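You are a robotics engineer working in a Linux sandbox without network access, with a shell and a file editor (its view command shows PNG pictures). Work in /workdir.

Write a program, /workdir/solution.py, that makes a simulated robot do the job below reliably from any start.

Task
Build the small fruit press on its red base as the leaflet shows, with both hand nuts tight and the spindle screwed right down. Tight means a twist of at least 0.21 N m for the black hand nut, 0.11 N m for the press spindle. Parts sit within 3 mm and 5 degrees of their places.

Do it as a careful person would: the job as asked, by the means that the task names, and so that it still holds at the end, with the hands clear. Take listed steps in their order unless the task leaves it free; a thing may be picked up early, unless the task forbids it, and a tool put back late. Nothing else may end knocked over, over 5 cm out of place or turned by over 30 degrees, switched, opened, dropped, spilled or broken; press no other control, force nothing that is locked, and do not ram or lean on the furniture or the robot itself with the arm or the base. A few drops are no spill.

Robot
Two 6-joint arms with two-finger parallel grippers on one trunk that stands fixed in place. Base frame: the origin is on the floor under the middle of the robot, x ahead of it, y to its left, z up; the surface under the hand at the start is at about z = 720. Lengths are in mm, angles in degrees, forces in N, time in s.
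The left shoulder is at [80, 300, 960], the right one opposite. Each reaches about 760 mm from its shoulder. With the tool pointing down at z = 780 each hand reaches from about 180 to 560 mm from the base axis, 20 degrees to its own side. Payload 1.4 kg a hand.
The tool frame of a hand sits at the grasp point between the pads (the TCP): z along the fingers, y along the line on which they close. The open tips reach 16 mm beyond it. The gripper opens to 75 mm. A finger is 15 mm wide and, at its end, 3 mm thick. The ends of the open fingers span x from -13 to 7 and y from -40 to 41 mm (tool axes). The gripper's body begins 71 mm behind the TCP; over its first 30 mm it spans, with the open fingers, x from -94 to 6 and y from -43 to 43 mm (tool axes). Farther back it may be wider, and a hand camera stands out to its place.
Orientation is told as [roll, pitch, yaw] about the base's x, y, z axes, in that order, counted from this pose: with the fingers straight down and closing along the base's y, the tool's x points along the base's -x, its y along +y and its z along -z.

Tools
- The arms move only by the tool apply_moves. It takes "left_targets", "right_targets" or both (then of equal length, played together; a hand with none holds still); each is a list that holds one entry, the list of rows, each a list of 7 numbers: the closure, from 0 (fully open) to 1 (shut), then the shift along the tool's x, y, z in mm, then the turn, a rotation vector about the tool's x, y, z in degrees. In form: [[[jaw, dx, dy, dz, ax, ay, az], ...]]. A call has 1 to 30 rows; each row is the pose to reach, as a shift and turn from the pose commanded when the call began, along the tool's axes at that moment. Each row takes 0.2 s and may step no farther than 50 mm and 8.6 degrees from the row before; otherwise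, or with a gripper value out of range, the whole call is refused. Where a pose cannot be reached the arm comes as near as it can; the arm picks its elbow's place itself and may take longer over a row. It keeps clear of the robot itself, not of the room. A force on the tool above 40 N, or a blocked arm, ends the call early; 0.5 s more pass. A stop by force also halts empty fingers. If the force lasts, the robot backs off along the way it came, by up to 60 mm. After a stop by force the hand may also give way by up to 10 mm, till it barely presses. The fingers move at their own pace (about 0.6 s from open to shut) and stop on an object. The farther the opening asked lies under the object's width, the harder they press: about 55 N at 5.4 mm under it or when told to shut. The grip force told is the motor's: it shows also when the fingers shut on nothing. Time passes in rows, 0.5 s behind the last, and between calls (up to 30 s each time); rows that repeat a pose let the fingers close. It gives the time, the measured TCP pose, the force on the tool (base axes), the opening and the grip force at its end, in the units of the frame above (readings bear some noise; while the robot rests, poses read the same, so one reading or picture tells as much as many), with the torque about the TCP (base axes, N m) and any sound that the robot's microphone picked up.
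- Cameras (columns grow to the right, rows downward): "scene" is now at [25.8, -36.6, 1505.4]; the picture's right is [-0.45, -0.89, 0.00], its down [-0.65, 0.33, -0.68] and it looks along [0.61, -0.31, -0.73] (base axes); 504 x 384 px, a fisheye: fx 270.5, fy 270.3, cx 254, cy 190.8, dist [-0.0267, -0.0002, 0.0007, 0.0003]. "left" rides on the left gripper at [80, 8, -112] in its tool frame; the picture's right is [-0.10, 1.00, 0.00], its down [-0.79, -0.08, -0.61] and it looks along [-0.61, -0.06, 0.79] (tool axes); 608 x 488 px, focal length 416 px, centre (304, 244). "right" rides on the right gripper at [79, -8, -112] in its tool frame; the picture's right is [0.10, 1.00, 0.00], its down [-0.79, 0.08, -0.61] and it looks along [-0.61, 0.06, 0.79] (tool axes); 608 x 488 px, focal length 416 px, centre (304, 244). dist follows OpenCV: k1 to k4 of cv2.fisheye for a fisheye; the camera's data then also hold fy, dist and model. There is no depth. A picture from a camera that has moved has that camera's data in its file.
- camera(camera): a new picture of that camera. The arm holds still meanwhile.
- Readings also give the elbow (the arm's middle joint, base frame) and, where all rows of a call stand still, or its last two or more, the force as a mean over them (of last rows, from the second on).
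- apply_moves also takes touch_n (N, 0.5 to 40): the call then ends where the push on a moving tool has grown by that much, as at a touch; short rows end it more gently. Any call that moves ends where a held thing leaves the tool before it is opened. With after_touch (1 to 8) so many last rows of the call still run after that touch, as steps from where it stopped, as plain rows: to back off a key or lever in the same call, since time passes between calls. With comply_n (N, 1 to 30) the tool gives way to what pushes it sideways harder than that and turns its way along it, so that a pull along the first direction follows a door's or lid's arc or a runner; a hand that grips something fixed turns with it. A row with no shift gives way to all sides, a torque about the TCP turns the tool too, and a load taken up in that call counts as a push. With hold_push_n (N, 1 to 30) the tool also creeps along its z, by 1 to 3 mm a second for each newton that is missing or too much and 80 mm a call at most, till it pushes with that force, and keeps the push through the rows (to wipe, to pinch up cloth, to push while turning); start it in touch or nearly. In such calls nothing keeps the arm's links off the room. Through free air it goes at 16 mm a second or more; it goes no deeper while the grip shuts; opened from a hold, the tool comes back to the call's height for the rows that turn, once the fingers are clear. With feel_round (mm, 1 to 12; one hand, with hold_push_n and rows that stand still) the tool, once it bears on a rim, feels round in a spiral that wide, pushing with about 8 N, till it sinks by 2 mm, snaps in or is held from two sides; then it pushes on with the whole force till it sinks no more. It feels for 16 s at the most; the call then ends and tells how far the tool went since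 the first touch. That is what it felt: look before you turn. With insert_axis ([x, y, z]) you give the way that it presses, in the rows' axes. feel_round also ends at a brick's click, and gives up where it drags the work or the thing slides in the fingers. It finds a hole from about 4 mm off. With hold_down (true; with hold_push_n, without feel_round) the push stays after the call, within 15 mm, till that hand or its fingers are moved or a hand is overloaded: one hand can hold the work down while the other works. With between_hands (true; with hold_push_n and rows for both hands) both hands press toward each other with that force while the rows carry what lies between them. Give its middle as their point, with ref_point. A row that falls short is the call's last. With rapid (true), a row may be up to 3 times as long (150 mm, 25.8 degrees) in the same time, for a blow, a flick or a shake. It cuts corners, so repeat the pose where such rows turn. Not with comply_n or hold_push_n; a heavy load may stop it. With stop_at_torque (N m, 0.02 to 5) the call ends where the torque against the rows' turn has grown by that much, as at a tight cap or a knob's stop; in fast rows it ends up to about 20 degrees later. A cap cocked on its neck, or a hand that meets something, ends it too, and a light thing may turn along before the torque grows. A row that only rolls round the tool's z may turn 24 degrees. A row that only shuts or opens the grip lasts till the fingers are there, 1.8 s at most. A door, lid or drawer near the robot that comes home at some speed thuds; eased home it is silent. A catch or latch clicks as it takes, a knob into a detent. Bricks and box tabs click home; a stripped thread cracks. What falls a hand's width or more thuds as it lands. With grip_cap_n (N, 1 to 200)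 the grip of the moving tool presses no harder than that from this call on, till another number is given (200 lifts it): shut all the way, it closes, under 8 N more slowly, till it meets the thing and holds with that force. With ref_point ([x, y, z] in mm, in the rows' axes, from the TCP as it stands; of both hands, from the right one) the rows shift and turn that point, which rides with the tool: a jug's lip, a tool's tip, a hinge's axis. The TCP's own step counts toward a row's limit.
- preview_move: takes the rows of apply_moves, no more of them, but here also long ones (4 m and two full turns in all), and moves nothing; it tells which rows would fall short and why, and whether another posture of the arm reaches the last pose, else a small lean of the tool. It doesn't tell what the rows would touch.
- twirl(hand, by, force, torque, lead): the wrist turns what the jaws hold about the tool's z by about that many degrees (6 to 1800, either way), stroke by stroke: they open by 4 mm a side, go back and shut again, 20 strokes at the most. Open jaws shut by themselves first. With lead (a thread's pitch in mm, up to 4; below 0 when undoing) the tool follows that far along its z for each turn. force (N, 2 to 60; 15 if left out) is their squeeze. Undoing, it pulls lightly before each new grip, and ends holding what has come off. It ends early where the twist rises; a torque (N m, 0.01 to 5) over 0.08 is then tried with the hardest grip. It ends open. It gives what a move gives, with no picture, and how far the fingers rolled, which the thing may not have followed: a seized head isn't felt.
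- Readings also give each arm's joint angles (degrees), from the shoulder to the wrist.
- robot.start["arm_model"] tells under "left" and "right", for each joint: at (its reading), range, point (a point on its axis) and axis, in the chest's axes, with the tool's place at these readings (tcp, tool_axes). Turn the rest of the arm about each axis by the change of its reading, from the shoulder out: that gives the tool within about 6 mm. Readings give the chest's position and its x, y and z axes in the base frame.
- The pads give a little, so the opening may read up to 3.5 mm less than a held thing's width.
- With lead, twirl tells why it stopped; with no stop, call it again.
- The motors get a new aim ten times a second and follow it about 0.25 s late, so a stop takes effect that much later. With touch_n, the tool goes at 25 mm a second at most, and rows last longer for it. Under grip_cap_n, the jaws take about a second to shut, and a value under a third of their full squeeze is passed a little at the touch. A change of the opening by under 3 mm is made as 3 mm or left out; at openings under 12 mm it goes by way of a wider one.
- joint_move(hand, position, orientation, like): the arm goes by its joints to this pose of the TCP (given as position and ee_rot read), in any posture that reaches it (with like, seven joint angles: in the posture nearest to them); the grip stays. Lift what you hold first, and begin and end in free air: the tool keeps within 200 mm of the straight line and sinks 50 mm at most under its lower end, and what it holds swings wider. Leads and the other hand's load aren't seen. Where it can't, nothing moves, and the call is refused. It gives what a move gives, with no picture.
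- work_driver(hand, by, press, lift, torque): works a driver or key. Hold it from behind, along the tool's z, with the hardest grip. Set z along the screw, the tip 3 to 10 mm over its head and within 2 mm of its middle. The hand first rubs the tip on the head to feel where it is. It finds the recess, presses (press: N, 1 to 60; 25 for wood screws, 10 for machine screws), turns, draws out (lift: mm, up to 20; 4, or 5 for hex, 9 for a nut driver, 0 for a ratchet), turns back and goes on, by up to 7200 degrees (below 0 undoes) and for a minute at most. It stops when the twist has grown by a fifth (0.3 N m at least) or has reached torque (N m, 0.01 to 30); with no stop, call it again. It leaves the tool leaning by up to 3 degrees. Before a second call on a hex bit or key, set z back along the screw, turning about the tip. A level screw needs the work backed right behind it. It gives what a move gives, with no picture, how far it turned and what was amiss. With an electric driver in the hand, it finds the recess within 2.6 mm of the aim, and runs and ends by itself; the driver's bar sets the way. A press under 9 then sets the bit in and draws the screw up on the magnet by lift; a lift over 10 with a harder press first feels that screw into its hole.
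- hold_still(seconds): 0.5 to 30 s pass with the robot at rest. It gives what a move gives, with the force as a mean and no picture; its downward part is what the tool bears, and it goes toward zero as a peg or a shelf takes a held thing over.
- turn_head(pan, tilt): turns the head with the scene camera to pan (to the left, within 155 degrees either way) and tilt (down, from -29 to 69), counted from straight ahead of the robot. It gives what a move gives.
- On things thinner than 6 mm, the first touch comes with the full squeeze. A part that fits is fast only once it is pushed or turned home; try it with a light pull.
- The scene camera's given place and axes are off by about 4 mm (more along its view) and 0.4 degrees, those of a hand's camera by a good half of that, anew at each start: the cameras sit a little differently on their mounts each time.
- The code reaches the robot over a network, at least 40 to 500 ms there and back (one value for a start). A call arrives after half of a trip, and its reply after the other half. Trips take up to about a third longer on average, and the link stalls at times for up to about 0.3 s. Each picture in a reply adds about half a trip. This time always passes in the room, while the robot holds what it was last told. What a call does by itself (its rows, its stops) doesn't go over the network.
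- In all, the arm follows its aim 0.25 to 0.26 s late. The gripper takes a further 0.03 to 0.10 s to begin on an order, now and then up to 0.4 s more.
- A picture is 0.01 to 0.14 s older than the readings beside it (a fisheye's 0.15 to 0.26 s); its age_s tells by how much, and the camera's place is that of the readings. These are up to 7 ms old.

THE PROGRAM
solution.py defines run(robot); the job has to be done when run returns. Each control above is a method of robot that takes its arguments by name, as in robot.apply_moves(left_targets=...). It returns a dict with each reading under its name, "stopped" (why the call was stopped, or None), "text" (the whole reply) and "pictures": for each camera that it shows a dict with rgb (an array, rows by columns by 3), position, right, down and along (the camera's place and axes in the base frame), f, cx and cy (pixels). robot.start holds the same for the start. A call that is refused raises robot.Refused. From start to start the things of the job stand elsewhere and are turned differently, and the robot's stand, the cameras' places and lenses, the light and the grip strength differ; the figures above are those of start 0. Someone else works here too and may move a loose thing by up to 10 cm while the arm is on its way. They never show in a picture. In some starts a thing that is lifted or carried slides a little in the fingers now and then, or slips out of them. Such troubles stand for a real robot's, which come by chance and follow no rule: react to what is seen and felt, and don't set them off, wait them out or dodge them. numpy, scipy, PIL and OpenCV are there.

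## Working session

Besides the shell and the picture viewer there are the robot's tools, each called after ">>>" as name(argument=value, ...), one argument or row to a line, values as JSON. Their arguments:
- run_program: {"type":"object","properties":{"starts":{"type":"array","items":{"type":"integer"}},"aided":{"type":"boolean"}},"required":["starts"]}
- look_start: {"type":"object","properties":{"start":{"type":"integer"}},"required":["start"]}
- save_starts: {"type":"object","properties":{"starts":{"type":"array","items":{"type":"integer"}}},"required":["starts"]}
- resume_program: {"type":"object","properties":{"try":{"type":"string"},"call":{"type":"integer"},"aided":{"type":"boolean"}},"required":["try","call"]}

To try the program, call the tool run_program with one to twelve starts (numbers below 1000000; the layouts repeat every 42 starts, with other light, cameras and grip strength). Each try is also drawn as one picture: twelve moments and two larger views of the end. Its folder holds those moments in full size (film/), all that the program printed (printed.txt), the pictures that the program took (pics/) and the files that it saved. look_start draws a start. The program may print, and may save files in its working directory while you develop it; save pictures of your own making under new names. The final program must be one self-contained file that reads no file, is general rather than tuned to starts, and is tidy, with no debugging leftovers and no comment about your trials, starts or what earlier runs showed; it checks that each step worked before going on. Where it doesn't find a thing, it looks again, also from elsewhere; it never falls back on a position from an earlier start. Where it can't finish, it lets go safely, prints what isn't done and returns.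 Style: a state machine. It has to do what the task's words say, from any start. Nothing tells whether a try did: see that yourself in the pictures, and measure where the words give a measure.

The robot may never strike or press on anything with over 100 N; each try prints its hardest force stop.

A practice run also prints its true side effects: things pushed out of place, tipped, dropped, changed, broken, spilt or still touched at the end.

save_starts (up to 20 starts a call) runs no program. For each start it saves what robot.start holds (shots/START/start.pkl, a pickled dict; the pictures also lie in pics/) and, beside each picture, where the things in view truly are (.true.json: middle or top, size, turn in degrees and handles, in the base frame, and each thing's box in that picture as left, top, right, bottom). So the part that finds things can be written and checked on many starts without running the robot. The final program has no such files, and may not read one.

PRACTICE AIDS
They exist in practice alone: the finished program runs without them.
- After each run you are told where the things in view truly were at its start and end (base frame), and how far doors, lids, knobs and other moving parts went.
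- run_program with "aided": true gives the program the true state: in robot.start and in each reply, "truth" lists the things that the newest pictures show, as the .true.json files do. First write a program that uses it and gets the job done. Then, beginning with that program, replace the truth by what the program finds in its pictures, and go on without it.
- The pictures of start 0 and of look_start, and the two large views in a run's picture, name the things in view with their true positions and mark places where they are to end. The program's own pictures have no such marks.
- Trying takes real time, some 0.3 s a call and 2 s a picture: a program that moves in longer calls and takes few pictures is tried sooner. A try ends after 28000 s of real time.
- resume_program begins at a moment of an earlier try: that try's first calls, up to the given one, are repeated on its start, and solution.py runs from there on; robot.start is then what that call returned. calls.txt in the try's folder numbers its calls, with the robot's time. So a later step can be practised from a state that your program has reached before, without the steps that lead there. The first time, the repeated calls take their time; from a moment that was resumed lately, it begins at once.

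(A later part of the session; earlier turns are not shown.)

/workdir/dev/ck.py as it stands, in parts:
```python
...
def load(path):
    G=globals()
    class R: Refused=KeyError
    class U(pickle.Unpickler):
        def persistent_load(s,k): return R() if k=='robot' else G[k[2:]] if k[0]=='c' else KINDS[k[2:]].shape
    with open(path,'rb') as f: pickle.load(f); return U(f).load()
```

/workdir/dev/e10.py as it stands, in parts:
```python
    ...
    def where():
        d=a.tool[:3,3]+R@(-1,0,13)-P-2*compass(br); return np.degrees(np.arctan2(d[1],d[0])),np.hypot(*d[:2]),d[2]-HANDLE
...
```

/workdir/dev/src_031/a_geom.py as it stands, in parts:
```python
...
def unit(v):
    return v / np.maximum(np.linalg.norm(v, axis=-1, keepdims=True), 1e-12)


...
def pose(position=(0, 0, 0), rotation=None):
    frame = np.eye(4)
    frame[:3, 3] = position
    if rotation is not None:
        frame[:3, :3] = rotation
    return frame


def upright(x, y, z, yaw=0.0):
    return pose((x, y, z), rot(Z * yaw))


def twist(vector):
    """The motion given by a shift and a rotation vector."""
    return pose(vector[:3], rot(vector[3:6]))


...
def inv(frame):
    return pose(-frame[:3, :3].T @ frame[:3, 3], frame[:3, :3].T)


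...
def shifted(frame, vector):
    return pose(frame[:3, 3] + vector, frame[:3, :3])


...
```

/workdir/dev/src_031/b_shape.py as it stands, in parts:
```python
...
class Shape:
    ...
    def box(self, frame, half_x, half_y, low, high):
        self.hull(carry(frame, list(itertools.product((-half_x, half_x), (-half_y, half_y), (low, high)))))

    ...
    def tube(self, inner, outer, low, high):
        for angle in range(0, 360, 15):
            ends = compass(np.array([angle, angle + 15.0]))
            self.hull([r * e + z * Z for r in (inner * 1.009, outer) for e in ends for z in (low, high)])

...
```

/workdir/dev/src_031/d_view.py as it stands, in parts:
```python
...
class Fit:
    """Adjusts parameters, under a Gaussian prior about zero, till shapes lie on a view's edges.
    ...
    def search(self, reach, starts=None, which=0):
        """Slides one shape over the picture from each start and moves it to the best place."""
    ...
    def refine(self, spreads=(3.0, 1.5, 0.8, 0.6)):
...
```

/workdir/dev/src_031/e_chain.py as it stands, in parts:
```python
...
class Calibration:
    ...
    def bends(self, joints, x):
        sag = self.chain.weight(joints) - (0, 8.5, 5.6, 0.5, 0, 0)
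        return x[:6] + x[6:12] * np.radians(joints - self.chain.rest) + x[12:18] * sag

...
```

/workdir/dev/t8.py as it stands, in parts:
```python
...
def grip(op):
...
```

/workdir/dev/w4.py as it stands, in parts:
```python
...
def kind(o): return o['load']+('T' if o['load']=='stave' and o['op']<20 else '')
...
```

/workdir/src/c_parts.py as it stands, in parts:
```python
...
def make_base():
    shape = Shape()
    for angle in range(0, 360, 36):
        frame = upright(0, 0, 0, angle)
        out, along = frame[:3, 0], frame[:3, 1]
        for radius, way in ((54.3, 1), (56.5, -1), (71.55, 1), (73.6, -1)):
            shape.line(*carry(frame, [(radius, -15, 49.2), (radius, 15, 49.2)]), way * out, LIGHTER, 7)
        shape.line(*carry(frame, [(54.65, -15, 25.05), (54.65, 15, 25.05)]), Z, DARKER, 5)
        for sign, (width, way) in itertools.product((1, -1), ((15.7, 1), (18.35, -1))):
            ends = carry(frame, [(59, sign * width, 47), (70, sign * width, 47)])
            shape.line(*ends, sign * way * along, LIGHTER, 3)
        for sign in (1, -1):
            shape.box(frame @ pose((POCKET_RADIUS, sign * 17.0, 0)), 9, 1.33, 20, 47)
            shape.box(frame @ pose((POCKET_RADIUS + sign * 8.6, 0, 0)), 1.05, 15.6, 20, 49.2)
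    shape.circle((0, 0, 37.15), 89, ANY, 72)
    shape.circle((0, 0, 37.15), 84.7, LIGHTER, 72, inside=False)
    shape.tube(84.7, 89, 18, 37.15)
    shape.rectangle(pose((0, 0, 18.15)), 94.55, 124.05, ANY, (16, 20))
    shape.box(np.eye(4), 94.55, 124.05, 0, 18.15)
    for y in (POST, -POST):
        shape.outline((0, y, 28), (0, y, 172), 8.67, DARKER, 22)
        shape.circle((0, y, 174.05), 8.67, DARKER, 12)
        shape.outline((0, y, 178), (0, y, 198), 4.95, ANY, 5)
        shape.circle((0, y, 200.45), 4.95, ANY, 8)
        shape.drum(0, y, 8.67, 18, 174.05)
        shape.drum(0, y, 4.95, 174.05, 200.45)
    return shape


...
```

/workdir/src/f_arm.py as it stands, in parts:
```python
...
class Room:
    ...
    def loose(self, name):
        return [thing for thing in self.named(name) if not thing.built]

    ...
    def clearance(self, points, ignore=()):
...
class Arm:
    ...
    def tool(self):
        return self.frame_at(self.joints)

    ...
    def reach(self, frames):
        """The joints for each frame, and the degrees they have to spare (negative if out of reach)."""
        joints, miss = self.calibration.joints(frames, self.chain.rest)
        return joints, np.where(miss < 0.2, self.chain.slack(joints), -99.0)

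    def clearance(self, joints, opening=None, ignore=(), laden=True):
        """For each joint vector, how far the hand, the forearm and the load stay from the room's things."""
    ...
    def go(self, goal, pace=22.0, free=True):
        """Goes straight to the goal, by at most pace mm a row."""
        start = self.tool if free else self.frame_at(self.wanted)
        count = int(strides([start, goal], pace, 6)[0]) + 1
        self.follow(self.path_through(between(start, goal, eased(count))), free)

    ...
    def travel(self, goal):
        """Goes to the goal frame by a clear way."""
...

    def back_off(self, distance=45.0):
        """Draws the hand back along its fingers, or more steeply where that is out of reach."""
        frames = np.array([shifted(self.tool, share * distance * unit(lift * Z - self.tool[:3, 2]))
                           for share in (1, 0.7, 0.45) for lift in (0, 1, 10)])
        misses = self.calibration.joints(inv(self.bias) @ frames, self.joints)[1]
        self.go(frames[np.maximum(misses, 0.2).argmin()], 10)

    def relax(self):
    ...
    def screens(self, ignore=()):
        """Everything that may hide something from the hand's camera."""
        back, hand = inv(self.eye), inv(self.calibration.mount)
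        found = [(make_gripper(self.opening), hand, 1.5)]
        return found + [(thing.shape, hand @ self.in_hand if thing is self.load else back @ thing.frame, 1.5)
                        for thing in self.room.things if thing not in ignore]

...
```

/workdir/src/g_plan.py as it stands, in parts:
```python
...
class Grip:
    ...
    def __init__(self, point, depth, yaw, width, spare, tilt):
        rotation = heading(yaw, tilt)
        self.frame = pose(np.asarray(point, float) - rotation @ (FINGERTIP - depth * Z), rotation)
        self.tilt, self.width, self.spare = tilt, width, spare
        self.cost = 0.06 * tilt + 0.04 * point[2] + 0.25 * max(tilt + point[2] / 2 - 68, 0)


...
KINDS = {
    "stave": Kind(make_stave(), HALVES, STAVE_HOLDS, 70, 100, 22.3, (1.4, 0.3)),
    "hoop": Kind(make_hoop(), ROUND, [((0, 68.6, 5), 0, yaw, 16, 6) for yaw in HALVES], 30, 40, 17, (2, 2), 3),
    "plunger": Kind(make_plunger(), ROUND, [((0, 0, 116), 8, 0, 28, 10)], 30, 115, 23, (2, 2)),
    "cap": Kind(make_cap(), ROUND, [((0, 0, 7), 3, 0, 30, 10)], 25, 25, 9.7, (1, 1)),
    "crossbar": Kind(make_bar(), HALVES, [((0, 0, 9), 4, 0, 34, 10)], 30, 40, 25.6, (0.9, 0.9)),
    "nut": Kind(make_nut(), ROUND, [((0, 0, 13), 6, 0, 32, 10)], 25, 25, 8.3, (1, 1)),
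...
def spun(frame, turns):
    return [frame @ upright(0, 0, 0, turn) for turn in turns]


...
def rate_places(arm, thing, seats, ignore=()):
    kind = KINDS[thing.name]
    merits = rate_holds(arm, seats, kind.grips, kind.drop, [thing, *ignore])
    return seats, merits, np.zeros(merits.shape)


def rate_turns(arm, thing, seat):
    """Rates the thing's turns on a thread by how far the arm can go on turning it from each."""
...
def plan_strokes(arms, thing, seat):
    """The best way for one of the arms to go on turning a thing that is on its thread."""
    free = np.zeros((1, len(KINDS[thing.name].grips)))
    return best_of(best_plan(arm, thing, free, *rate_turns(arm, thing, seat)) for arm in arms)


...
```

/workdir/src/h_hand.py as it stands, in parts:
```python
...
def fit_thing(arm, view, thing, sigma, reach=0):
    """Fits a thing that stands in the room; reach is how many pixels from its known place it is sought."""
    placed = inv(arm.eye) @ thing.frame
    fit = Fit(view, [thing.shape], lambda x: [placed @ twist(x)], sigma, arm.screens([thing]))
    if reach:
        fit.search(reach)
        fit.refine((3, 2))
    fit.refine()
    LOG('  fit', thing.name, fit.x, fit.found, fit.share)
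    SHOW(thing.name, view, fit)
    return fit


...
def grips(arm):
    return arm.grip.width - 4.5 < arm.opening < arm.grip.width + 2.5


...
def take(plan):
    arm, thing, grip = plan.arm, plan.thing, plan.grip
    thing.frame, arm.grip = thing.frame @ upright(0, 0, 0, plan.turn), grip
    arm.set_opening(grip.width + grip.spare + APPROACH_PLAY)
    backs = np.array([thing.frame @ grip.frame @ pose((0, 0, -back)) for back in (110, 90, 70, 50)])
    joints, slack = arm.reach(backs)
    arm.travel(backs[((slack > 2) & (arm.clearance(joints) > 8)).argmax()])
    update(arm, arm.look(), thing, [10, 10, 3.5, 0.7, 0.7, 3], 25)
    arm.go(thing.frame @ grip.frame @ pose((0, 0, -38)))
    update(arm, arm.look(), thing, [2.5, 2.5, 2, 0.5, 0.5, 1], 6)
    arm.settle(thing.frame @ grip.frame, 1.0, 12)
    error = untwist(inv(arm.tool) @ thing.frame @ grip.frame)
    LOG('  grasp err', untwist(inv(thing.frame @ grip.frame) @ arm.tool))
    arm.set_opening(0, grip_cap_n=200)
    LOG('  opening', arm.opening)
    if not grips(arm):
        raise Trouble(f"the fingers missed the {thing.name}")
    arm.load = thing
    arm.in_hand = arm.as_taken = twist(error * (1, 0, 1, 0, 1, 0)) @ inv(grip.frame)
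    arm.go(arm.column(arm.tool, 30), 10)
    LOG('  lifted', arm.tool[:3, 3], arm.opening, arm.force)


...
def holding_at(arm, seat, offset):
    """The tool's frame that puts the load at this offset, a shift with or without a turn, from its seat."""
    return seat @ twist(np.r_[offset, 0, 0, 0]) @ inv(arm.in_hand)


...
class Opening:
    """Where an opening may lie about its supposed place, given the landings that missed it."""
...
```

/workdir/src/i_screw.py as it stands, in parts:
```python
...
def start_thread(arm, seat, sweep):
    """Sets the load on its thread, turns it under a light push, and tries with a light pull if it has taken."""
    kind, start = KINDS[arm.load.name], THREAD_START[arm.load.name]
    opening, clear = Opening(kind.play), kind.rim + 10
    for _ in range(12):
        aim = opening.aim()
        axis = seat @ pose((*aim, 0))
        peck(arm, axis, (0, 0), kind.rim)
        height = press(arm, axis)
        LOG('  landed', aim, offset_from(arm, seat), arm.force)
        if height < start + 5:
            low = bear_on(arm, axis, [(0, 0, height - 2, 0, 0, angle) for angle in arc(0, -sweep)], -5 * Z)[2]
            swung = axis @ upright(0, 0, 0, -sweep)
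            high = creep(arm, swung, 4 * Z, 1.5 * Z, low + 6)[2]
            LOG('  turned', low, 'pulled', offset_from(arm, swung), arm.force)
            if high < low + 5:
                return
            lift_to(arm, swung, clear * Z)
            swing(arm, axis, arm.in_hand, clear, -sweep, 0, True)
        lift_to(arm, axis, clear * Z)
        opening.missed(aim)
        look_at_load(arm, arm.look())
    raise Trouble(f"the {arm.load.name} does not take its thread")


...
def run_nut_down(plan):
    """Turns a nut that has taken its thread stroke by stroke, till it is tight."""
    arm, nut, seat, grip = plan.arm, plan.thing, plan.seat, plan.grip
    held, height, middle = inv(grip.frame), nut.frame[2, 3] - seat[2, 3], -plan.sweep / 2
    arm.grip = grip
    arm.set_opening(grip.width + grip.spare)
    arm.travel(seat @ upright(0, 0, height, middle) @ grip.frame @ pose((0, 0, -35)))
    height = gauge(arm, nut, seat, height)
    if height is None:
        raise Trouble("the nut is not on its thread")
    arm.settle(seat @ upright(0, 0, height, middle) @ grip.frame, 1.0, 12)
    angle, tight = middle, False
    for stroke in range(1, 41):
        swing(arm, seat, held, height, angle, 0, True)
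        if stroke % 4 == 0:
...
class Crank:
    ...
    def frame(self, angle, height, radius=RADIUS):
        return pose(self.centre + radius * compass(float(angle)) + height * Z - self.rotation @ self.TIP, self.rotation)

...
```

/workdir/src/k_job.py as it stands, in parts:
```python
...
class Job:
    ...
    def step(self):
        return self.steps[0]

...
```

```bash
cd /workdir && cat src/k_job.py
```

```text
# ---------------------------------------------------------------- the job

POCKET_ORDER = (36, -36, 108, -108, 180, 0, 72, -72, 144, -144)


class Step:
    """A part that is to go to a seat, in one of the given turns."""

    def __init__(self, name, seat, turns=()):
        self.name, self.seat, self.turns = name, seat, turns
        self.thing, self.tries = None, 0


def leaflet(base):
    steps = [Step("stave", base @ upright(0, 0, FLOOR, angle) @ pose(POCKET_RADIUS * X), HALVES) for angle in POCKET_ORDER]
    return steps + [Step("hoop", base @ pose((FLOOR + 82.7) * Z), range(0, 360, 36)),
                    Step("plunger", base @ pose(FLOOR * Z), ROUND),
                    Step("cap", base @ pose((FLOOR + STEM_TOP) * Z), ROUND),
                    Step("crossbar", base @ upright(0, 0, SHOULDER, 90), HALVES),
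                    Step("nut", base @ pose((0, POST, SHOULDER + BAR_HEIGHT))),
                    Step("nut", base @ pose((0, -POST, SHOULDER + BAR_HEIGHT))),
                    Step("spindle", base @ pose(170.3 * Z))]


class Job:
    """The state machine: each state does its work, checks it, and gives the next state."""

    def __init__(self, robot):
        self.robot, self.room = robot, Room()
        self.arms = [Arm(robot, side, self.room) for side in ("left", "right")]
        self.steps, self.troubles = [], []
        self.plan = self.failed = None

    def run(self, state):
        while state:
            LOG('STATE', state.__name__, 't', self.robot.t, 'call', self.robot.n)
            try:
                state = state()
            except (Trouble, self.robot.Refused) as trouble:
                LOG('TROUBLE', trouble)
                self.troubles.append(str(trouble))
                self.failed = self.failed if state == self.recover else state
                state = self.recover if len(self.troubles) < 16 else self.give_up

    @property
    def step(self):
        return self.steps[0]

    def other(self, arm):
        return self.arms[arm is self.arms[0]]

    def alone(self, arm):
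        self.other(arm).park()
        return arm

    def find_base(self):
        for arm in self.arms:
            arm.park()
        for pan, tilt in ((-5, 58), (10, 54), (-20, 54), (0, 46)):
            self.robot.turn_head(pan=pan, tilt=tilt)
            base = find_base(View(self.robot.camera(camera="scene")["pictures"]["scene"]))
            if base is not None:
                self.room.set_base(base)
                self.steps = leaflet(base)
                return self.calibrate
        self.troubles.append("the red base is not in sight")
        return self.give_up

    def calibrate(self):
        """First from above, then, once the parts' places are known, also from low down."""
        for arm in self.arms:
            self.alone(arm).calibrate(4 if self.room.clutter else 14)
        SAVE('cal', self.robot, self)
        return self.survey if self.room.clutter else self.choose

    def survey(self):
        """Looks over the table, again from other sides while a part is missing."""
        shots, step = [], self.step
        for yaw in (0, 40, -40):
            for arm in self.arms:
                self.alone(arm).set_opening(75)
                shots = shots[-12:] + [shoot(arm, carry(self.room.base.frame, (*spot, 0)), yaw) for spot in SURVEY_SPOTS[arm.side]]
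            missing = Survey(self.room, shots).take_stock([step.name for step in self.steps])
            STOCK(self, missing)
            if not missing:
                break
        if not self.room.loose(step.name):
            self.troubles.append(f"no {step.name} is in sight")
            return self.give_up
        first, self.room.clutter = self.room.clutter, 0.0
        return self.calibrate if first else self.choose

    def choose(self):
        if not self.steps:
            return self.finish
        step, parts = self.step, self.room.loose(self.step.name)
        if not parts:
            return self.survey
        if step.name == "stave":
            pockets = [step.seat for step in self.steps if step.name == "stave"]
            self.plan = plan_staves(self.arms, parts, pockets[:len(parts)])[0]
        elif step.turns:
            self.plan = plan_move(self.arms, parts[0], lambda arm: rate_places(arm, parts[0], spun(step.seat, step.turns)))
        else:
            self.plan = best_of(plan_move(self.arms, part, lambda arm: rate_turns(arm, part, step.seat)) for part in parts)
        p = self.plan
        LOG('MOVE', p.thing.name, p.arm.side, p.merit, p.grip.width, p.grip.tilt, p.thing.frame[:3, 3], p.seat[:3, 3], p.sweep)
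        if self.plan.merit < -40:
            raise Trouble(f"the {step.name} is out of reach")
        return self.fetch

    def fetch(self):
        self.alone(self.plan.arm)
        take(self.plan)
        return self.bring

    def bring(self):
        plan, name = self.plan, self.step.name
        self.step.tries += 1
        view = hover(plan.arm, plan.seat, KINDS[name].rim + 7)
        if holds_badly(plan.arm) and self.step.tries < 3:
            return self.regrip
        if name == "cap":
            plunger = self.room.named("plunger")[0]
            fit = fit_thing(plan.arm, view, plunger, [2, 2, 1, 0.3, 0.3, 0.01])
            if fit.share[0] > 0.6:
                plunger.frame = plunger.frame @ twist(fit.x)
                plan.seat = pose(carry(plunger.frame, STEM_TOP * Z), plan.seat[:3, :3])
        elif name == "crossbar":
            cross_check(plan.arm, self.other(plan.arm), plan.seat)
        return self.fit

    def regrip(self):
        LOG('REGRIP')
        set_down(self.plan.arm, resting_place(self.plan.arm))
        return self.choose

    def fit(self):
        plan, name = self.plan, self.step.name
        if name in THREAD_START:
            start_thread(plan.arm, plan.seat, plan.sweep)
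        elif name == "stave":
            insert_stave(plan.arm, plan.seat)
        else:
            insert(plan.arm, plan.seat, 3.0 * (name == "crossbar"))
        return self.let_go

    def let_go(self):
        self.step.thing = self.plan.thing
        release(self.plan.arm)
        return self.after_placing()

    def after_placing(self):
        return {"nut": self.screw_nut, "spindle": self.screw_spindle}.get(self.step.name, self.check)

    def check(self):
        """Looks if the part sits right down on its seat. If it stands too high, it is set in anew."""
        plan, thing = self.plan, self.step.thing
        for yaw in (None, 0, 35, -35):
            if yaw is not None:
                plan.arm.travel(plan.arm.lookout(carry(plan.seat, thing.shape.points.mean(0)), yaw, 25, 260))
            view = plan.arm.look()
            plan.arm.sight_base(view)
            thing.frame = plan.seat
            fit = fit_thing(plan.arm, view, thing, [2, 2, 6, 2, 2, 2], 0 if yaw is None else 25)
            LOG('CHECK', thing.name, fit.x, fit.found, fit.share)
            if fit.found[0] >= 20 and fit.share[0] > 0.7:
                if np.abs(fit.x[:3]).max() < 3.5 and np.abs(fit.x[3:]).max() < 4:
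                    return self.tick_off
                if yaw is not None:
                    thing.frame, plan.turn, self.step.thing = plan.seat @ twist(fit.x), 0, None
                    self.troubles.append(f"the {thing.name} does not sit right")
                    return self.fetch if self.step.tries < 5 else self.give_up
        self.step.thing = None
        raise Trouble(f"the {thing.name} is not in its place")

    def screw_nut(self):
        self.plan = plan_strokes(self.arms, self.step.thing, self.step.seat)
        LOG('SCREW', self.plan.arm.side, self.plan.grip.tilt, self.plan.sweep)
        self.alone(self.plan.arm)
        run_nut_down(self.plan)
        return self.tick_off

    def screw_spindle(self):
        SAVE('crank', self.robot, self)
        crank = Crank(self.arms, self.step.thing, self.step.seat)
        self.alone(crank.arm).set_opening(0)
        crank.gauge()
        for _ in range(3):
            tight = crank.turn()
            crank.gauge()
            if tight and crank.height < 3:
                return self.tick_off
        raise Trouble("the spindle does not get tight")

    def tick_off(self):
        self.steps.pop(0).thing.built = True
        SAVE(f's{len(self.steps)}', self.robot, self)
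        return self.choose

    def recover(self):
        """Frees the hands and picks the work up again where the state of things allows."""
        if not self.plan:
            return self.failed
        arm = self.plan.arm
        if arm.load and not grips(arm):
            arm.load = None
        arm.relax()
        if arm.load:
            clear = KINDS[arm.load.name].rim + 8
            if self.failed == self.fit and creep(arm, self.plan.seat, 4 * Z, 1.5 * Z, clear)[2] < clear - 4:
                return self.let_go
            return self.bring if self.failed == self.regrip else self.regrip
        for arm in self.arms:
            if arm.clearance(arm.joints)[0] < 15:
                arm.set_opening(max(arm.opening, self.plan.grip.width) + self.plan.grip.spare)
                arm.back_off()
        if not self.steps:
            return self.finish
        return self.after_placing() if self.step.thing else self.survey

    def give_up(self):
        """Puts back what is held, clears the hands away and tells what is left undone."""
        for arm in self.arms:
            for action in (lambda: arm.load and set_down(arm, resting_place(arm)), arm.park):
                try:
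                    action()
                except (Trouble, self.robot.Refused) as trouble:
                    self.troubles.append(str(trouble))
        print("Not done:", ", ".join(step.name for step in self.steps) or "the whole press")
        print("Last troubles:", "; ".join(self.troubles[-3:]))

    def finish(self):
        for arm in self.arms:
            arm.park()
        print("The press is built.")
```

```bash
cd /workdir && cp -r src dev/src_032 && python3 - <<'E'
import re
def sub(f,a,b,n=1):
    s=open(f).read(); assert s.count(a)>=1,(f,a); assert n!=1 or s.count(a)==1,(f,a,s.count(a)); open(f,'w').write(s.replace(a,b))
sub('src/c_parts.py',"""    shape.tube(84.7, 89, 18, 37.15)
""","""    shape.tube(84.7, 89, 18, 37.15)
    shape.box(pose((-97, 0, 0)), 11.5, 12.5, 18, 35.5)
""")
sub('src/g_plan.py',"0.06 * tilt + 0.04 * point[2] +","0.06 * tilt + 0.12 * abs(point[0]) + 0.04 * point[2] +")
sub('src/g_plan.py',"[((0, 0, 9), 4, 0, 34, 10)]","[((x, 0, 9), 4, 0, 34, 10) for x in range(-24, 25, 12)]")
sub('src/f_arm.py','''    def back_off(self, distance=45.0):
        """Draws the hand back along its fingers, or more steeply where that is out of reach."""
        frames = np.array([shifted(self.tool, share * distance * unit(lift * Z - self.tool[:3, 2]))
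                           for share in (1, 0.7, 0.45) for lift in (0, 1, 10)])
        misses = self.calibration.joints(inv(self.bias) @ frames, self.joints)[1]
        self.go(frames[np.maximum(misses, 0.2).argmin()], 10)
''','''    def back_from(self, frame, distance, room=-50.0):
        """The frame drawn back along the fingers; less far, or more steeply, where reach or room call for it."""
        shares, lifts = np.array(list(itertools.product((1, 0.8, 0.6, 0.45), (0, 0.5, 1.5, 4)))).T
        ways = shares[:, None] * unit(lifts[:, None] * Z - frame[:3, 2])
        frames = np.array([shifted(frame, distance * way) for way in ways])
        joints, slack = self.reach(frames)
        merits = np.minimum(slack, 0) + np.minimum(self.clearance(joints), room) + 8 * shares - 2 * np.sqrt(lifts)
        return frames[merits.argmax()]

    def back_off(self, distance=45.0):
        self.go(self.back_from(self.tool, distance), 10)
''')
sub('src/h_hand.py','''    backs = np.array([thing.frame @ grip.frame @ pose((0, 0, -back)) for back in (110, 90, 70, 50)])
    joints, slack = arm.reach(backs)
    arm.travel(backs[((slack > 2) & (arm.clearance(joints) > 8)).argmax()])
''','''    arm.travel(arm.back_from(thing.frame @ grip.frame, 110, 8))
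''')
sub('src/h_hand.py',"arm.go(thing.frame @ grip.frame @ pose((0, 0, -38)))","arm.go(arm.back_from(thing.frame @ grip.frame, 38))")
sub('src/i_screw.py',"arm.travel(seat @ upright(0, 0, height, middle) @ grip.frame @ pose((0, 0, -35)))","arm.travel(arm.back_from(seat @ upright(0, 0, height, middle) @ grip.frame, 35))")
sub('src/h_hand.py','''    fit = Fit(view, [thing.shape], lambda x: [placed @ twist(x)], sigma, arm.screens([thing]))
    if reach:
        fit.search(reach)
        fit.refine((3, 2))
    fit.refine()
''','''    fit, sought = (Fit(view, [thing.shape], lambda x: [placed @ twist(x)], sigma, arm.screens([thing])) for _ in range(2))
    fit.refine()
    if reach:
        sought.search(reach)
        fit = max(fit, sought.refine((3, 2)).refine(), key=lambda one: 3 * one.found[0] - 2 * one.expected[0])
''')
sub('src/i_screw.py','''    opening, clear = Opening(kind.play), kind.rim + 10
    for _ in range(12):
        aim = opening.aim()
''','''    opening, clear = Opening(kind.play), kind.rim + 10
    for _ in range(12):
        turns = [holding_at(arm, seat, (0, 0, start + 5, 0, 0, -angle)) for angle in np.arange(10, sweep + 1, 10)]
        sweep = max(10.0 * np.cumprod(arm.reach(np.array(turns))[1] > -2).sum(), 20)
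        aim = opening.aim()
''')
E
grep -n "TROUBLE" runs/032*/start{24,27,30,29,23}/log.txt 2>/dev/null | head -20; ls; ls dev
```

```text
__pycache__
dev
mk.sh
pics
runs
shots
solution.py
src
start0
ba0.npy
ba0.py
bases.npy
ck.py
core.py
devlog.py
dims.py
e1.py
e10.py
e2.py
e3.py
e4.py
e5.py
e6.py
e7.py
e8.py
e9.py
ecommon.py
fing.py
fing2.py
fing3.py
frs.py
fs.py
j1.py
kin.py
lay.py
lib0.py
lib1.py
m.png
m2.png
mem.py
mm.py
models0.py
mont.py
off.py
parts_p.py
plot.py
rect.py
setup.py
src_030
src_031
src_032
sum.py
sum.sh
t1.py
t2.pkl
t2.py
t3.pkl
t3.py
t4.py
t5.pkl
t5.py
t6.py
t7.py
t8.py
tb.sh
u1.py
u2.py
u3.py
u4.py
u5.py
u6.py
u7.py
u8.py
u9.py
v1.py
v2.py
v3.py
w1.py
w2.py
w3.pkl
w3.py
w4.py
x1.py
x2.py
x3.py
x4.py
x5.py
y1.pkl
y1.py
y2.pkl
y2.py
y3.pkl
y3.py
y4.py
y5.py
y6.py
zoom.py
```

```bash
cd /workdir && diff -r dev/src_032 src; ls runs | tail -20; ls runs/032_start24 | head -20; cat dev/ck.py dev/core.py dev/x2.py dev/off.py
```

```text
diff -r dev/src_032/c_parts.py src/c_parts.py
31a32
>     shape.box(pose((-97, 0, 0)), 11.5, 12.5, 18, 35.5)
diff -r dev/src_032/f_arm.py src/f_arm.py
276a277,285
>     def back_from(self, frame, distance, room=-50.0):
>         """The frame drawn back along the fingers; less far, or more steeply, where reach or room call for it."""
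>         shares, lifts = np.array(list(itertools.product((1, 0.8, 0.6, 0.45), (0, 0.5, 1.5, 4)))).T
>         ways = shares[:, None] * unit(lifts[:, None] * Z - frame[:3, 2])
>         frames = np.array([shifted(frame, distance * way) for way in ways])
>         joints, slack = self.reach(frames)
>         merits = np.minimum(slack, 0) + np.minimum(self.clearance(joints), room) + 8 * shares - 2 * np.sqrt(lifts)
>         return frames[merits.argmax()]
> 
278,282c287
<         """Draws the hand back along its fingers, or more steeply where that is out of reach."""
<         frames = np.array([shifted(self.tool, share * distance * unit(lift * Z - self.tool[:3, 2]))
<                            for share in (1, 0.7, 0.45) for lift in (0, 1, 10)])
<         misses = self.calibration.joints(inv(self.bias) @ frames, self.joints)[1]
<         self.go(frames[np.maximum(misses, 0.2).argmin()], 10)
---
>         self.go(self.back_from(self.tool, distance), 10)
diff -r dev/src_032/g_plan.py src/g_plan.py
19c19
<         self.cost = 0.06 * tilt + 0.04 * point[2] + 0.25 * max(tilt + point[2] / 2 - 68, 0)
---
>         self.cost = 0.06 * tilt + 0.12 * abs(point[0]) + 0.04 * point[2] + 0.25 * max(tilt + point[2] / 2 - 68, 0)
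42c42
<     "crossbar": Kind(make_bar(), HALVES, [((0, 0, 9), 4, 0, 34, 10)], 30, 40, 25.6, (0.9, 0.9)),
---
>     "crossbar": Kind(make_bar(), HALVES, [((x, 0, 9), 4, 0, 34, 10) for x in range(-24, 25, 12)], 30, 40, 25.6, (0.9, 0.9)),
diff -r dev/src_032/h_hand.py src/h_hand.py
6,9c6
<     fit = Fit(view, [thing.shape], lambda x: [placed @ twist(x)], sigma, arm.screens([thing]))
<     if reach:
<         fit.search(reach)
<         fit.refine((3, 2))
---
>     fit, sought = (Fit(view, [thing.shape], lambda x: [placed @ twist(x)], sigma, arm.screens([thing])) for _ in range(2))
10a8,10
>     if reach:
>         sought.search(reach)
>         fit = max(fit, sought.refine((3, 2)).refine(), key=lambda one: 3 * one.found[0] - 2 * one.expected[0])
63,65c63
<     backs = np.array([thing.frame @ grip.frame @ pose((0, 0, -back)) for back in (110, 90, 70, 50)])
<     joints, slack = arm.reach(backs)
<     arm.travel(backs[((slack > 2) & (arm.clearance(joints) > 8)).argmax()])
---
>     arm.travel(arm.back_from(thing.frame @ grip.frame, 110, 8))
67c65
<     arm.go(thing.frame @ grip.frame @ pose((0, 0, -38)))
---
>     arm.go(arm.back_from(thing.frame @ grip.frame, 38))
diff -r dev/src_032/i_screw.py src/i_screw.py
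24a25,26
>         turns = [holding_at(arm, seat, (0, 0, start + 5, 0, 0, -angle)) for angle in np.arange(10, sweep + 1, 10)]
>         sweep = max(10.0 * np.cumprod(arm.reach(np.array(turns))[1] > -2).sum(), 20)
84c86
<     arm.travel(seat @ upright(0, 0, height, middle) @ grip.frame @ pose((0, 0, -35)))
---
>     arm.travel(arm.back_from(seat @ upright(0, 0, height, middle) @ grip.frame, 35))
030_start5
030_start6
030_start7
030_start8
030_start9
031_start16
031_start17
031_start18
032_start19
032_start20
032_start21
032_start22
032_start23
032_start24
032_start25
032_start26
032_start27
032_start28
032_start29
032_start30
cal.pkl
calls.txt
f001_stave.jpg
f002_stave.jpg
f003_load.jpg
f004_load.jpg
f005_stave.jpg
f006_stave.jpg
f007_stave.jpg
f008_load.jpg
f009_stave.jpg
f010_stave.jpg
f011_stave.jpg
f012_load.jpg
f013_load.jpg
f014_load.jpg
f015_stave.jpg
f016_stave.jpg
f017_stave.jpg
f018_load.jpg
from off import *
import __main__
def load(path):
    G=globals()
    class R: Refused=KeyError
    class U(pickle.Unpickler):
        def persistent_load(s,k): return R() if k=='robot' else G[k[2:]] if k[0]=='c' else KINDS[k[2:]].shape
    with open(path,'rb') as f: pickle.load(f); return U(f).load()
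import sys,glob,pickle; sys.path.insert(0,'/workdir/dev')
for _f in sorted(glob.glob('/workdir/src/*.py')): exec(compile(open(_f).read(),_f,'exec'))
exec(open('/workdir/dev/parts_p.py').read())
np.set_printoptions(precision=2,suppress=True,linewidth=200)
def LOG(*a): pass
def mkview(rgb):
    return View(dict(rgb=rgb,f=415.7,cx=304,cy=244,position=(0,0,0),right=X,down=Y,along=Z))
def draw(view,traces,sc=2,g=0.7):
    im=cv2.resize((255*(view.rgb[...,::-1]/255).clip(0,1)**g).astype('u1'),None,fx=sc,fy=sc,interpolation=cv2.INTER_CUBIC)
    for t in traces:
        t.scan(3); pl,w=t.match(np.zeros(len(t.points)),0.7)
        for p,ww in zip(t.pixels,w): cv2.circle(im,tuple(np.round(((p+0.5)*sc-0.5)*8).astype(int)),8,(0,255,0) if ww>0.3 else (255,0,255),-1,cv2.LINE_AA,3)
    return im[::-1,::-1].copy() if view.bend is None else im
def crop(view,traces,sc=3,size=150,g=0.7):
    im=draw(view,traces,sc,g); p=np.vstack([t.pixels for t in traces]); c=(p.min(0)+p.max(0))/2 if len(p) else np.array([300,240])
    if view.bend is None: c=np.array([view.width,view.height])-c
    return cv2.getRectSubPix(im,(int(size*sc),int(size*sc)),tuple(map(float,c*sc)))
def sheet(ims,cols,name='/workdir/dev/m.png'):
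    ims=list(ims)
    while len(ims)%cols: ims.append(ims[0]*0)
    cv2.imwrite(name,np.vstack([np.hstack(ims[i:i+cols]) for i in range(0,len(ims),cols)]))
from off import *
import time,core
WANT=['stave']*10+['hoop','plunger','cap','crossbar','nut','nut','spindle']
def load(st,tag=0):
    S=[s for s in pickle.load(open(f'/workdir/runs/{st}/shots.pkl','rb')) if s['tag']==tag]
    room=Room(); room.set_base([t[1] for t in S[0]['things'] if t[0]=='base'][0]); shots=[]; T=[]
    room.things+=[Thing(n,SH[n],f,True) for n,f,b in S[0]['things'] if b and n in KINDS]
    for s in S:
        shots.append(Shot(View(s['pic']),s['eye'],(make_gripper(s['opening']),inv(s['mount']),1.5))); T+=s['truth']
    return room,shots,T
if __name__=='__main__':
  if 'v' in sys.argv: core.LOG=lambda *a: print(*[round(float(x),2) if isinstance(x,float) else x for x in a])
  for st in sys.argv[1].split(','):
    st,tag=(st+':0').split(':')[:2]; run,st=st.split('_')
    t0=time.time(); room,shots,T=load(f'{run}_start{st}',int(tag)); W=list(WANT)
    for t in room.things:
        if t.name in W: W.remove(t.name)
    m=Survey(room,shots).take_stock(W); E=[]; off=np.r_[(475,-58)-room.base.frame[:2,3],0]
    for t in room.things:
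        if t.name in MID and not t.built:
            TT=[q['centre']-off-carry(t.frame,MID[t.name]*Z) for q in T if KIND.get(q['name'])==t.name]; E.append(int(min(np.linalg.norm(TT,axis=1))) if TT else -1)
    print(st,int(time.time()-t0),m,E,flush=True)
from core import *
import json
def SHOW(*a): pass
KIND={'oak stave':'stave','iron hoop':'hoop','wooden plunger':'plunger','brass thrust cap':'cap','black hand nut':'nut','red crossbar':'crossbar','press spindle':'spindle'}
MID={'stave':50,'hoop':10,'plunger':69.5,'cap':7,'crossbar':9,'nut':10,'spindle':37}
SH={k:v.shape for k,v in KINDS.items()}; SH.update(base=make_base(),rack=make_rack(),holder=make_holder())
def pic(d,n,side):
    f=f'{d}/pics/{n:03d}_{side}'; j=json.load(open(f+'.json')); rgb=cv2.imread(f+'.png')[...,::-1]
    return rgb,j
def looks(pat):
    for f in sorted(glob.glob(f'/workdir/runs/{pat}/looks.pkl')):
        d=f.rsplit('/',1)[0]
        P=[p for p in sorted(glob.glob(d+'/pics/*.png'),key=lambda p:int(p.rsplit('/',1)[1].split('_')[0])) if 'scene' not in p and '/000_' not in p]
        for L,p in zip(pickle.load(open(f,'rb')),P):
            assert L['side'] in p,(p,L['n']); L['dir']=d; L['st']=d.split('start')[1]; L['png']=p; yield L
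def viewof(L): return mkview(cv2.imread(L['png'])[...,::-1])
def screens_of(L,eye,skip,load=None):
    hand=inv(L['mount']); S=[(make_gripper(L['opening']),hand,1.5)]
    for n,fr,built,isload in L['things']:
        if n in SH and not skip(n,built,isload): S.append((SH[n],hand@L['as_taken'] if isload else inv(eye)@fr,1.5))
    return S
```

```bash
cd /workdir && ls runs/032_start24/*.pkl; grep -n "SCREW\|TROUBLE" runs/032_start24/log.txt | head -8; cd dev; cat > z1.py <<'E'
from ck import *
import glob
f=sorted(glob.glob('/workdir/runs/032_start24/s[0-9].pkl'))[0]; print(f)
job=load(f); step=job.step; print(step.name)
nut=job.room.loose('nut')[0]; nut.frame=step.seat@pose(8*Z)
p=plan_strokes(job.arms,nut,step.seat); print(p.arm.side,p.grip.tilt,p.sweep)
fr=p.seat@upright(0,0,8,-p.sweep/2)@p.grip.frame
for d in (0,10,20,35): print(d,p.arm.reach(fr@pose((0,0,-d))))
p.arm.opening=42
b=p.arm.back_from(fr,35); print((b-fr)[:3,3],p.arm.reach(b))
E
python3 z1.py; cat /workdir/runs/032_start26/log.txt | grep -n "STOP\|TROUBLE\|emptied\|TEXT" | tail; python3 - <<'E'
import pickle
s=pickle.load(open('/workdir/start0/start.pkl','rb')) if __import__('os').path.exists('/workdir/start0/start.pkl') else pickle.load(open('/workdir/shots/0/start.pkl','rb'))
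print(s['arm_model']['left'])
E
```

```text
runs/032_start24/cal.pkl
runs/032_start24/looks.pkl
runs/032_start24/s10.pkl
runs/032_start24/s11.pkl
runs/032_start24/s12.pkl
runs/032_start24/s13.pkl
runs/032_start24/s14.pkl
runs/032_start24/s15.pkl
runs/032_start24/s16.pkl
runs/032_start24/s2.pkl
runs/032_start24/s3.pkl
runs/032_start24/s4.pkl
runs/032_start24/s5.pkl
runs/032_start24/s6.pkl
runs/032_start24/s7.pkl
runs/032_start24/s8.pkl
runs/032_start24/s9.pkl
runs/032_start24/shots.pkl
766:2296 SCREW left 25 140.0
835:2633 SCREW right 5 160.0
837:2639 TROUBLE the right arm can't reach there
840:2640 SCREW right 5 160.0
841:2641 TROUBLE the right arm can't reach there
844:2642 SCREW right 5 160.0
845:2644 TROUBLE the right arm can't reach there
848:2645 SCREW right 5 160.0
/workdir/runs/032_start24/s2.pkl
nut
right 5 160.0
0 (array([19.11, 41.18, 54.97, 74.53, 91.18,  3.81]), array(9.47))
10 (array([19.1 , 41.39, 52.34, 76.97, 91.18,  3.81]), array(7.03))
20 (array([19.1 , 41.76, 49.39, 79.55, 91.18,  3.8 ]), array(4.45))
35 (array([19.09, 42.73, 44.22, 83.13, 91.18,  3.79]), array(-99.))
[-2.32 -0.76 27.89] (array([19.09, 42.21, 46.77, 81.73, 91.18,  3.79]), array(2.27))
632:1145   TEXT 406 heard: thud
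633:1145   TEXT 406 stopped in row 9 (right hand): the held thing left the tool; the commanded pose is now the measured one
634:1145 STOP stopped in row 9 (right hand): the held thing left the tool; the commanded pose is now the measured one []
635:1145 TROUBLE the right arm was stopped: stopped in row 9 (right hand): the held thing left the tool; the commanded pose is now the measured one
{'at': [0.22, 4.98, 0.0, 87.94, 86.86, 89.77, -0.14], 'range': [[-148.0, 173.0], [-88.0, 118.0], [0.0, 0.0], [2.0, 175.0], [-88.0, 88.0], [2.0, 178.0], [-118.0, 118.0]], 'point': [[60.0, 300.0, -40.9], [80.0, 299.9, 0.0], [80.0, 299.9, 0.0], [102.9, 299.8, 263.0], [350.7, 298.9, 310.4], [390.4, 298.8, 236.6], [351.1, 298.8, 201.1]], 'axis': [[0.0, 0.0, -1.0], [0.0038, 1.0, 0.0], [0.0, 0.0, 0.0], [0.0038, 1.0, 0.0], [0.0038, 1.0, 0.0], [1.0, -0.0038, 0.0036], [-0.0036, 0.004, 1.0]], 'slides': [False, False, False, False, False, False, False], 'tcp': [307.6, 298.5, 69.9], 'tool_axes': [[-1.0, 0.0062, -0.0037], [0.0062, 1.0, -0.004], [0.0036, -0.004, -1.0]]}
```

```bash
cd /workdir && python3 - <<'E'
def sub(f,a,b):
    s=open(f).read(); assert s.count(a)==1,(f,a,s.count(a)); open(f,'w').write(s.replace(a,b))
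sub('src/f_arm.py','''        return joints, np.where(miss < 0.2, self.chain.slack(joints), -99.0)
''','''        bent = joints + self.calibration.bends(np.atleast_2d(joints), self.calibration.x).reshape(joints.shape)
        return joints, np.where(miss < 0.2, np.minimum(self.chain.slack(joints), self.chain.slack(bent) + 3), -99.0)
''')
E
cd dev; cat > z2.py <<'E'
from ck import *
import glob,time
for st in (19,24,29,30):
  out=[]
  for n in range(17,0,-1):
    try: job=load(f'/workdir/runs/032_start{st}/'+('cal.pkl' if n==17 else f's{n}.pkl'))
    except Exception as e: continue
    step=job.step; parts=job.room.loose(step.name)
    if not parts: continue
    row=[]
    for arm in job.arms:
        s,m,w=rate_places(arm,parts[0],spun(step.seat,step.turns)) if step.turns else rate_turns(arm,parts[0],step.seat)
        g=KINDS[step.name].grips[m.max(0).argmax()]; row.append('%.0f(%d,%d)'%(m.max(),g.width,g.tilt))
    out.append(step.name[:3]+' '+'/'.join(row))
  print(st,'; '.join(out))
E
time python3 z2.py
```

```text
19 sta -24(12,40)/6(31,30); sta 2(31,40)/4(31,35); sta 1(12,45)/2(12,45); sta 2(12,45)/4(31,5); sta 6(12,25)/7(31,15); sta -12(31,45)/-5(12,40); sta -62(12,45)/-6(31,30); sta -10(31,45)/-1(12,10); sta -0(31,25)/3(12,25); sta 3(12,30)/-0(31,25); hoo 0(16,25)/0(16,25); plu -2(28,35)/1(28,25); cap 8(30,30)/9(30,15); cro 7(34,45)/8(34,35); nut 11(32,40)/9(32,45); nut 2(32,50)/13(32,15); spi 3(28,45)/7(28,35)
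24 sta -18(12,30)/7(31,25); sta 4(31,40)/5(31,30); sta 1(12,45)/2(31,40); sta 2(12,45)/6(31,5); sta 6(12,20)/7(31,10); sta -10(31,45)/-2(12,35); sta -43(12,20)/-6(31,30); sta -9(31,40)/1(12,10); sta -0(31,25)/3(12,25); sta 3(12,25)/1(12,25); hoo 0(16,25)/0(16,25); plu -1(28,30)/2(28,20); cap 8(30,25)/9(30,15); cro 8(34,35)/8(34,30); nut 12(32,25)/9(32,50); nut 4(32,50)/15(32,5)
29 sta -22(12,30)/7(31,25); sta 4(31,40)/5(31,30); sta 1(12,45)/2(12,45); sta 2(12,45)/5(31,5); sta 6(12,25)/7(31,10); sta -11(31,45)/-4(12,40); sta -46(12,20)/-6(31,30); sta -10(31,45)/-0(12,10); sta -0(31,25)/3(12,25); sta 3(12,25)/0(12,25); hoo 0(16,25)/0(16,25); plu -2(28,35)/1(28,20); cap 8(30,30)/9(30,15); cro 8(34,40)/8(34,35); nut 11(32,35)/9(32,45); nut 2(32,50)/14(32,20); spi 3(28,45)/7(28,35)
30 sta -20(12,30)/7(31,25); sta 4(31,40)/5(31,30); sta 1(12,45)/2(12,45); sta 2(12,45)/4(31,5); sta 6(31,25)/7(31,10); sta -10(31,45)/-5(12,40); sta -45(12,20)/-6(31,30); sta -10(31,45)/-1(12,10); sta -0(31,25)/3(12,25); sta 3(12,25)/-0(12,25); hoo 0(16,25)/0(16,25); plu -2(28,35)/1(28,20); cap 8(30,25)/9(30,15); cro 7(34,40)/8(34,35); nut 11(32,35)/9(32,45); nut 2(32,50)/13(32,20); spi 3(28,45)/7(28,35)
real	0m14.765s
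user	0m17.352s
sys	0m0.125s
```

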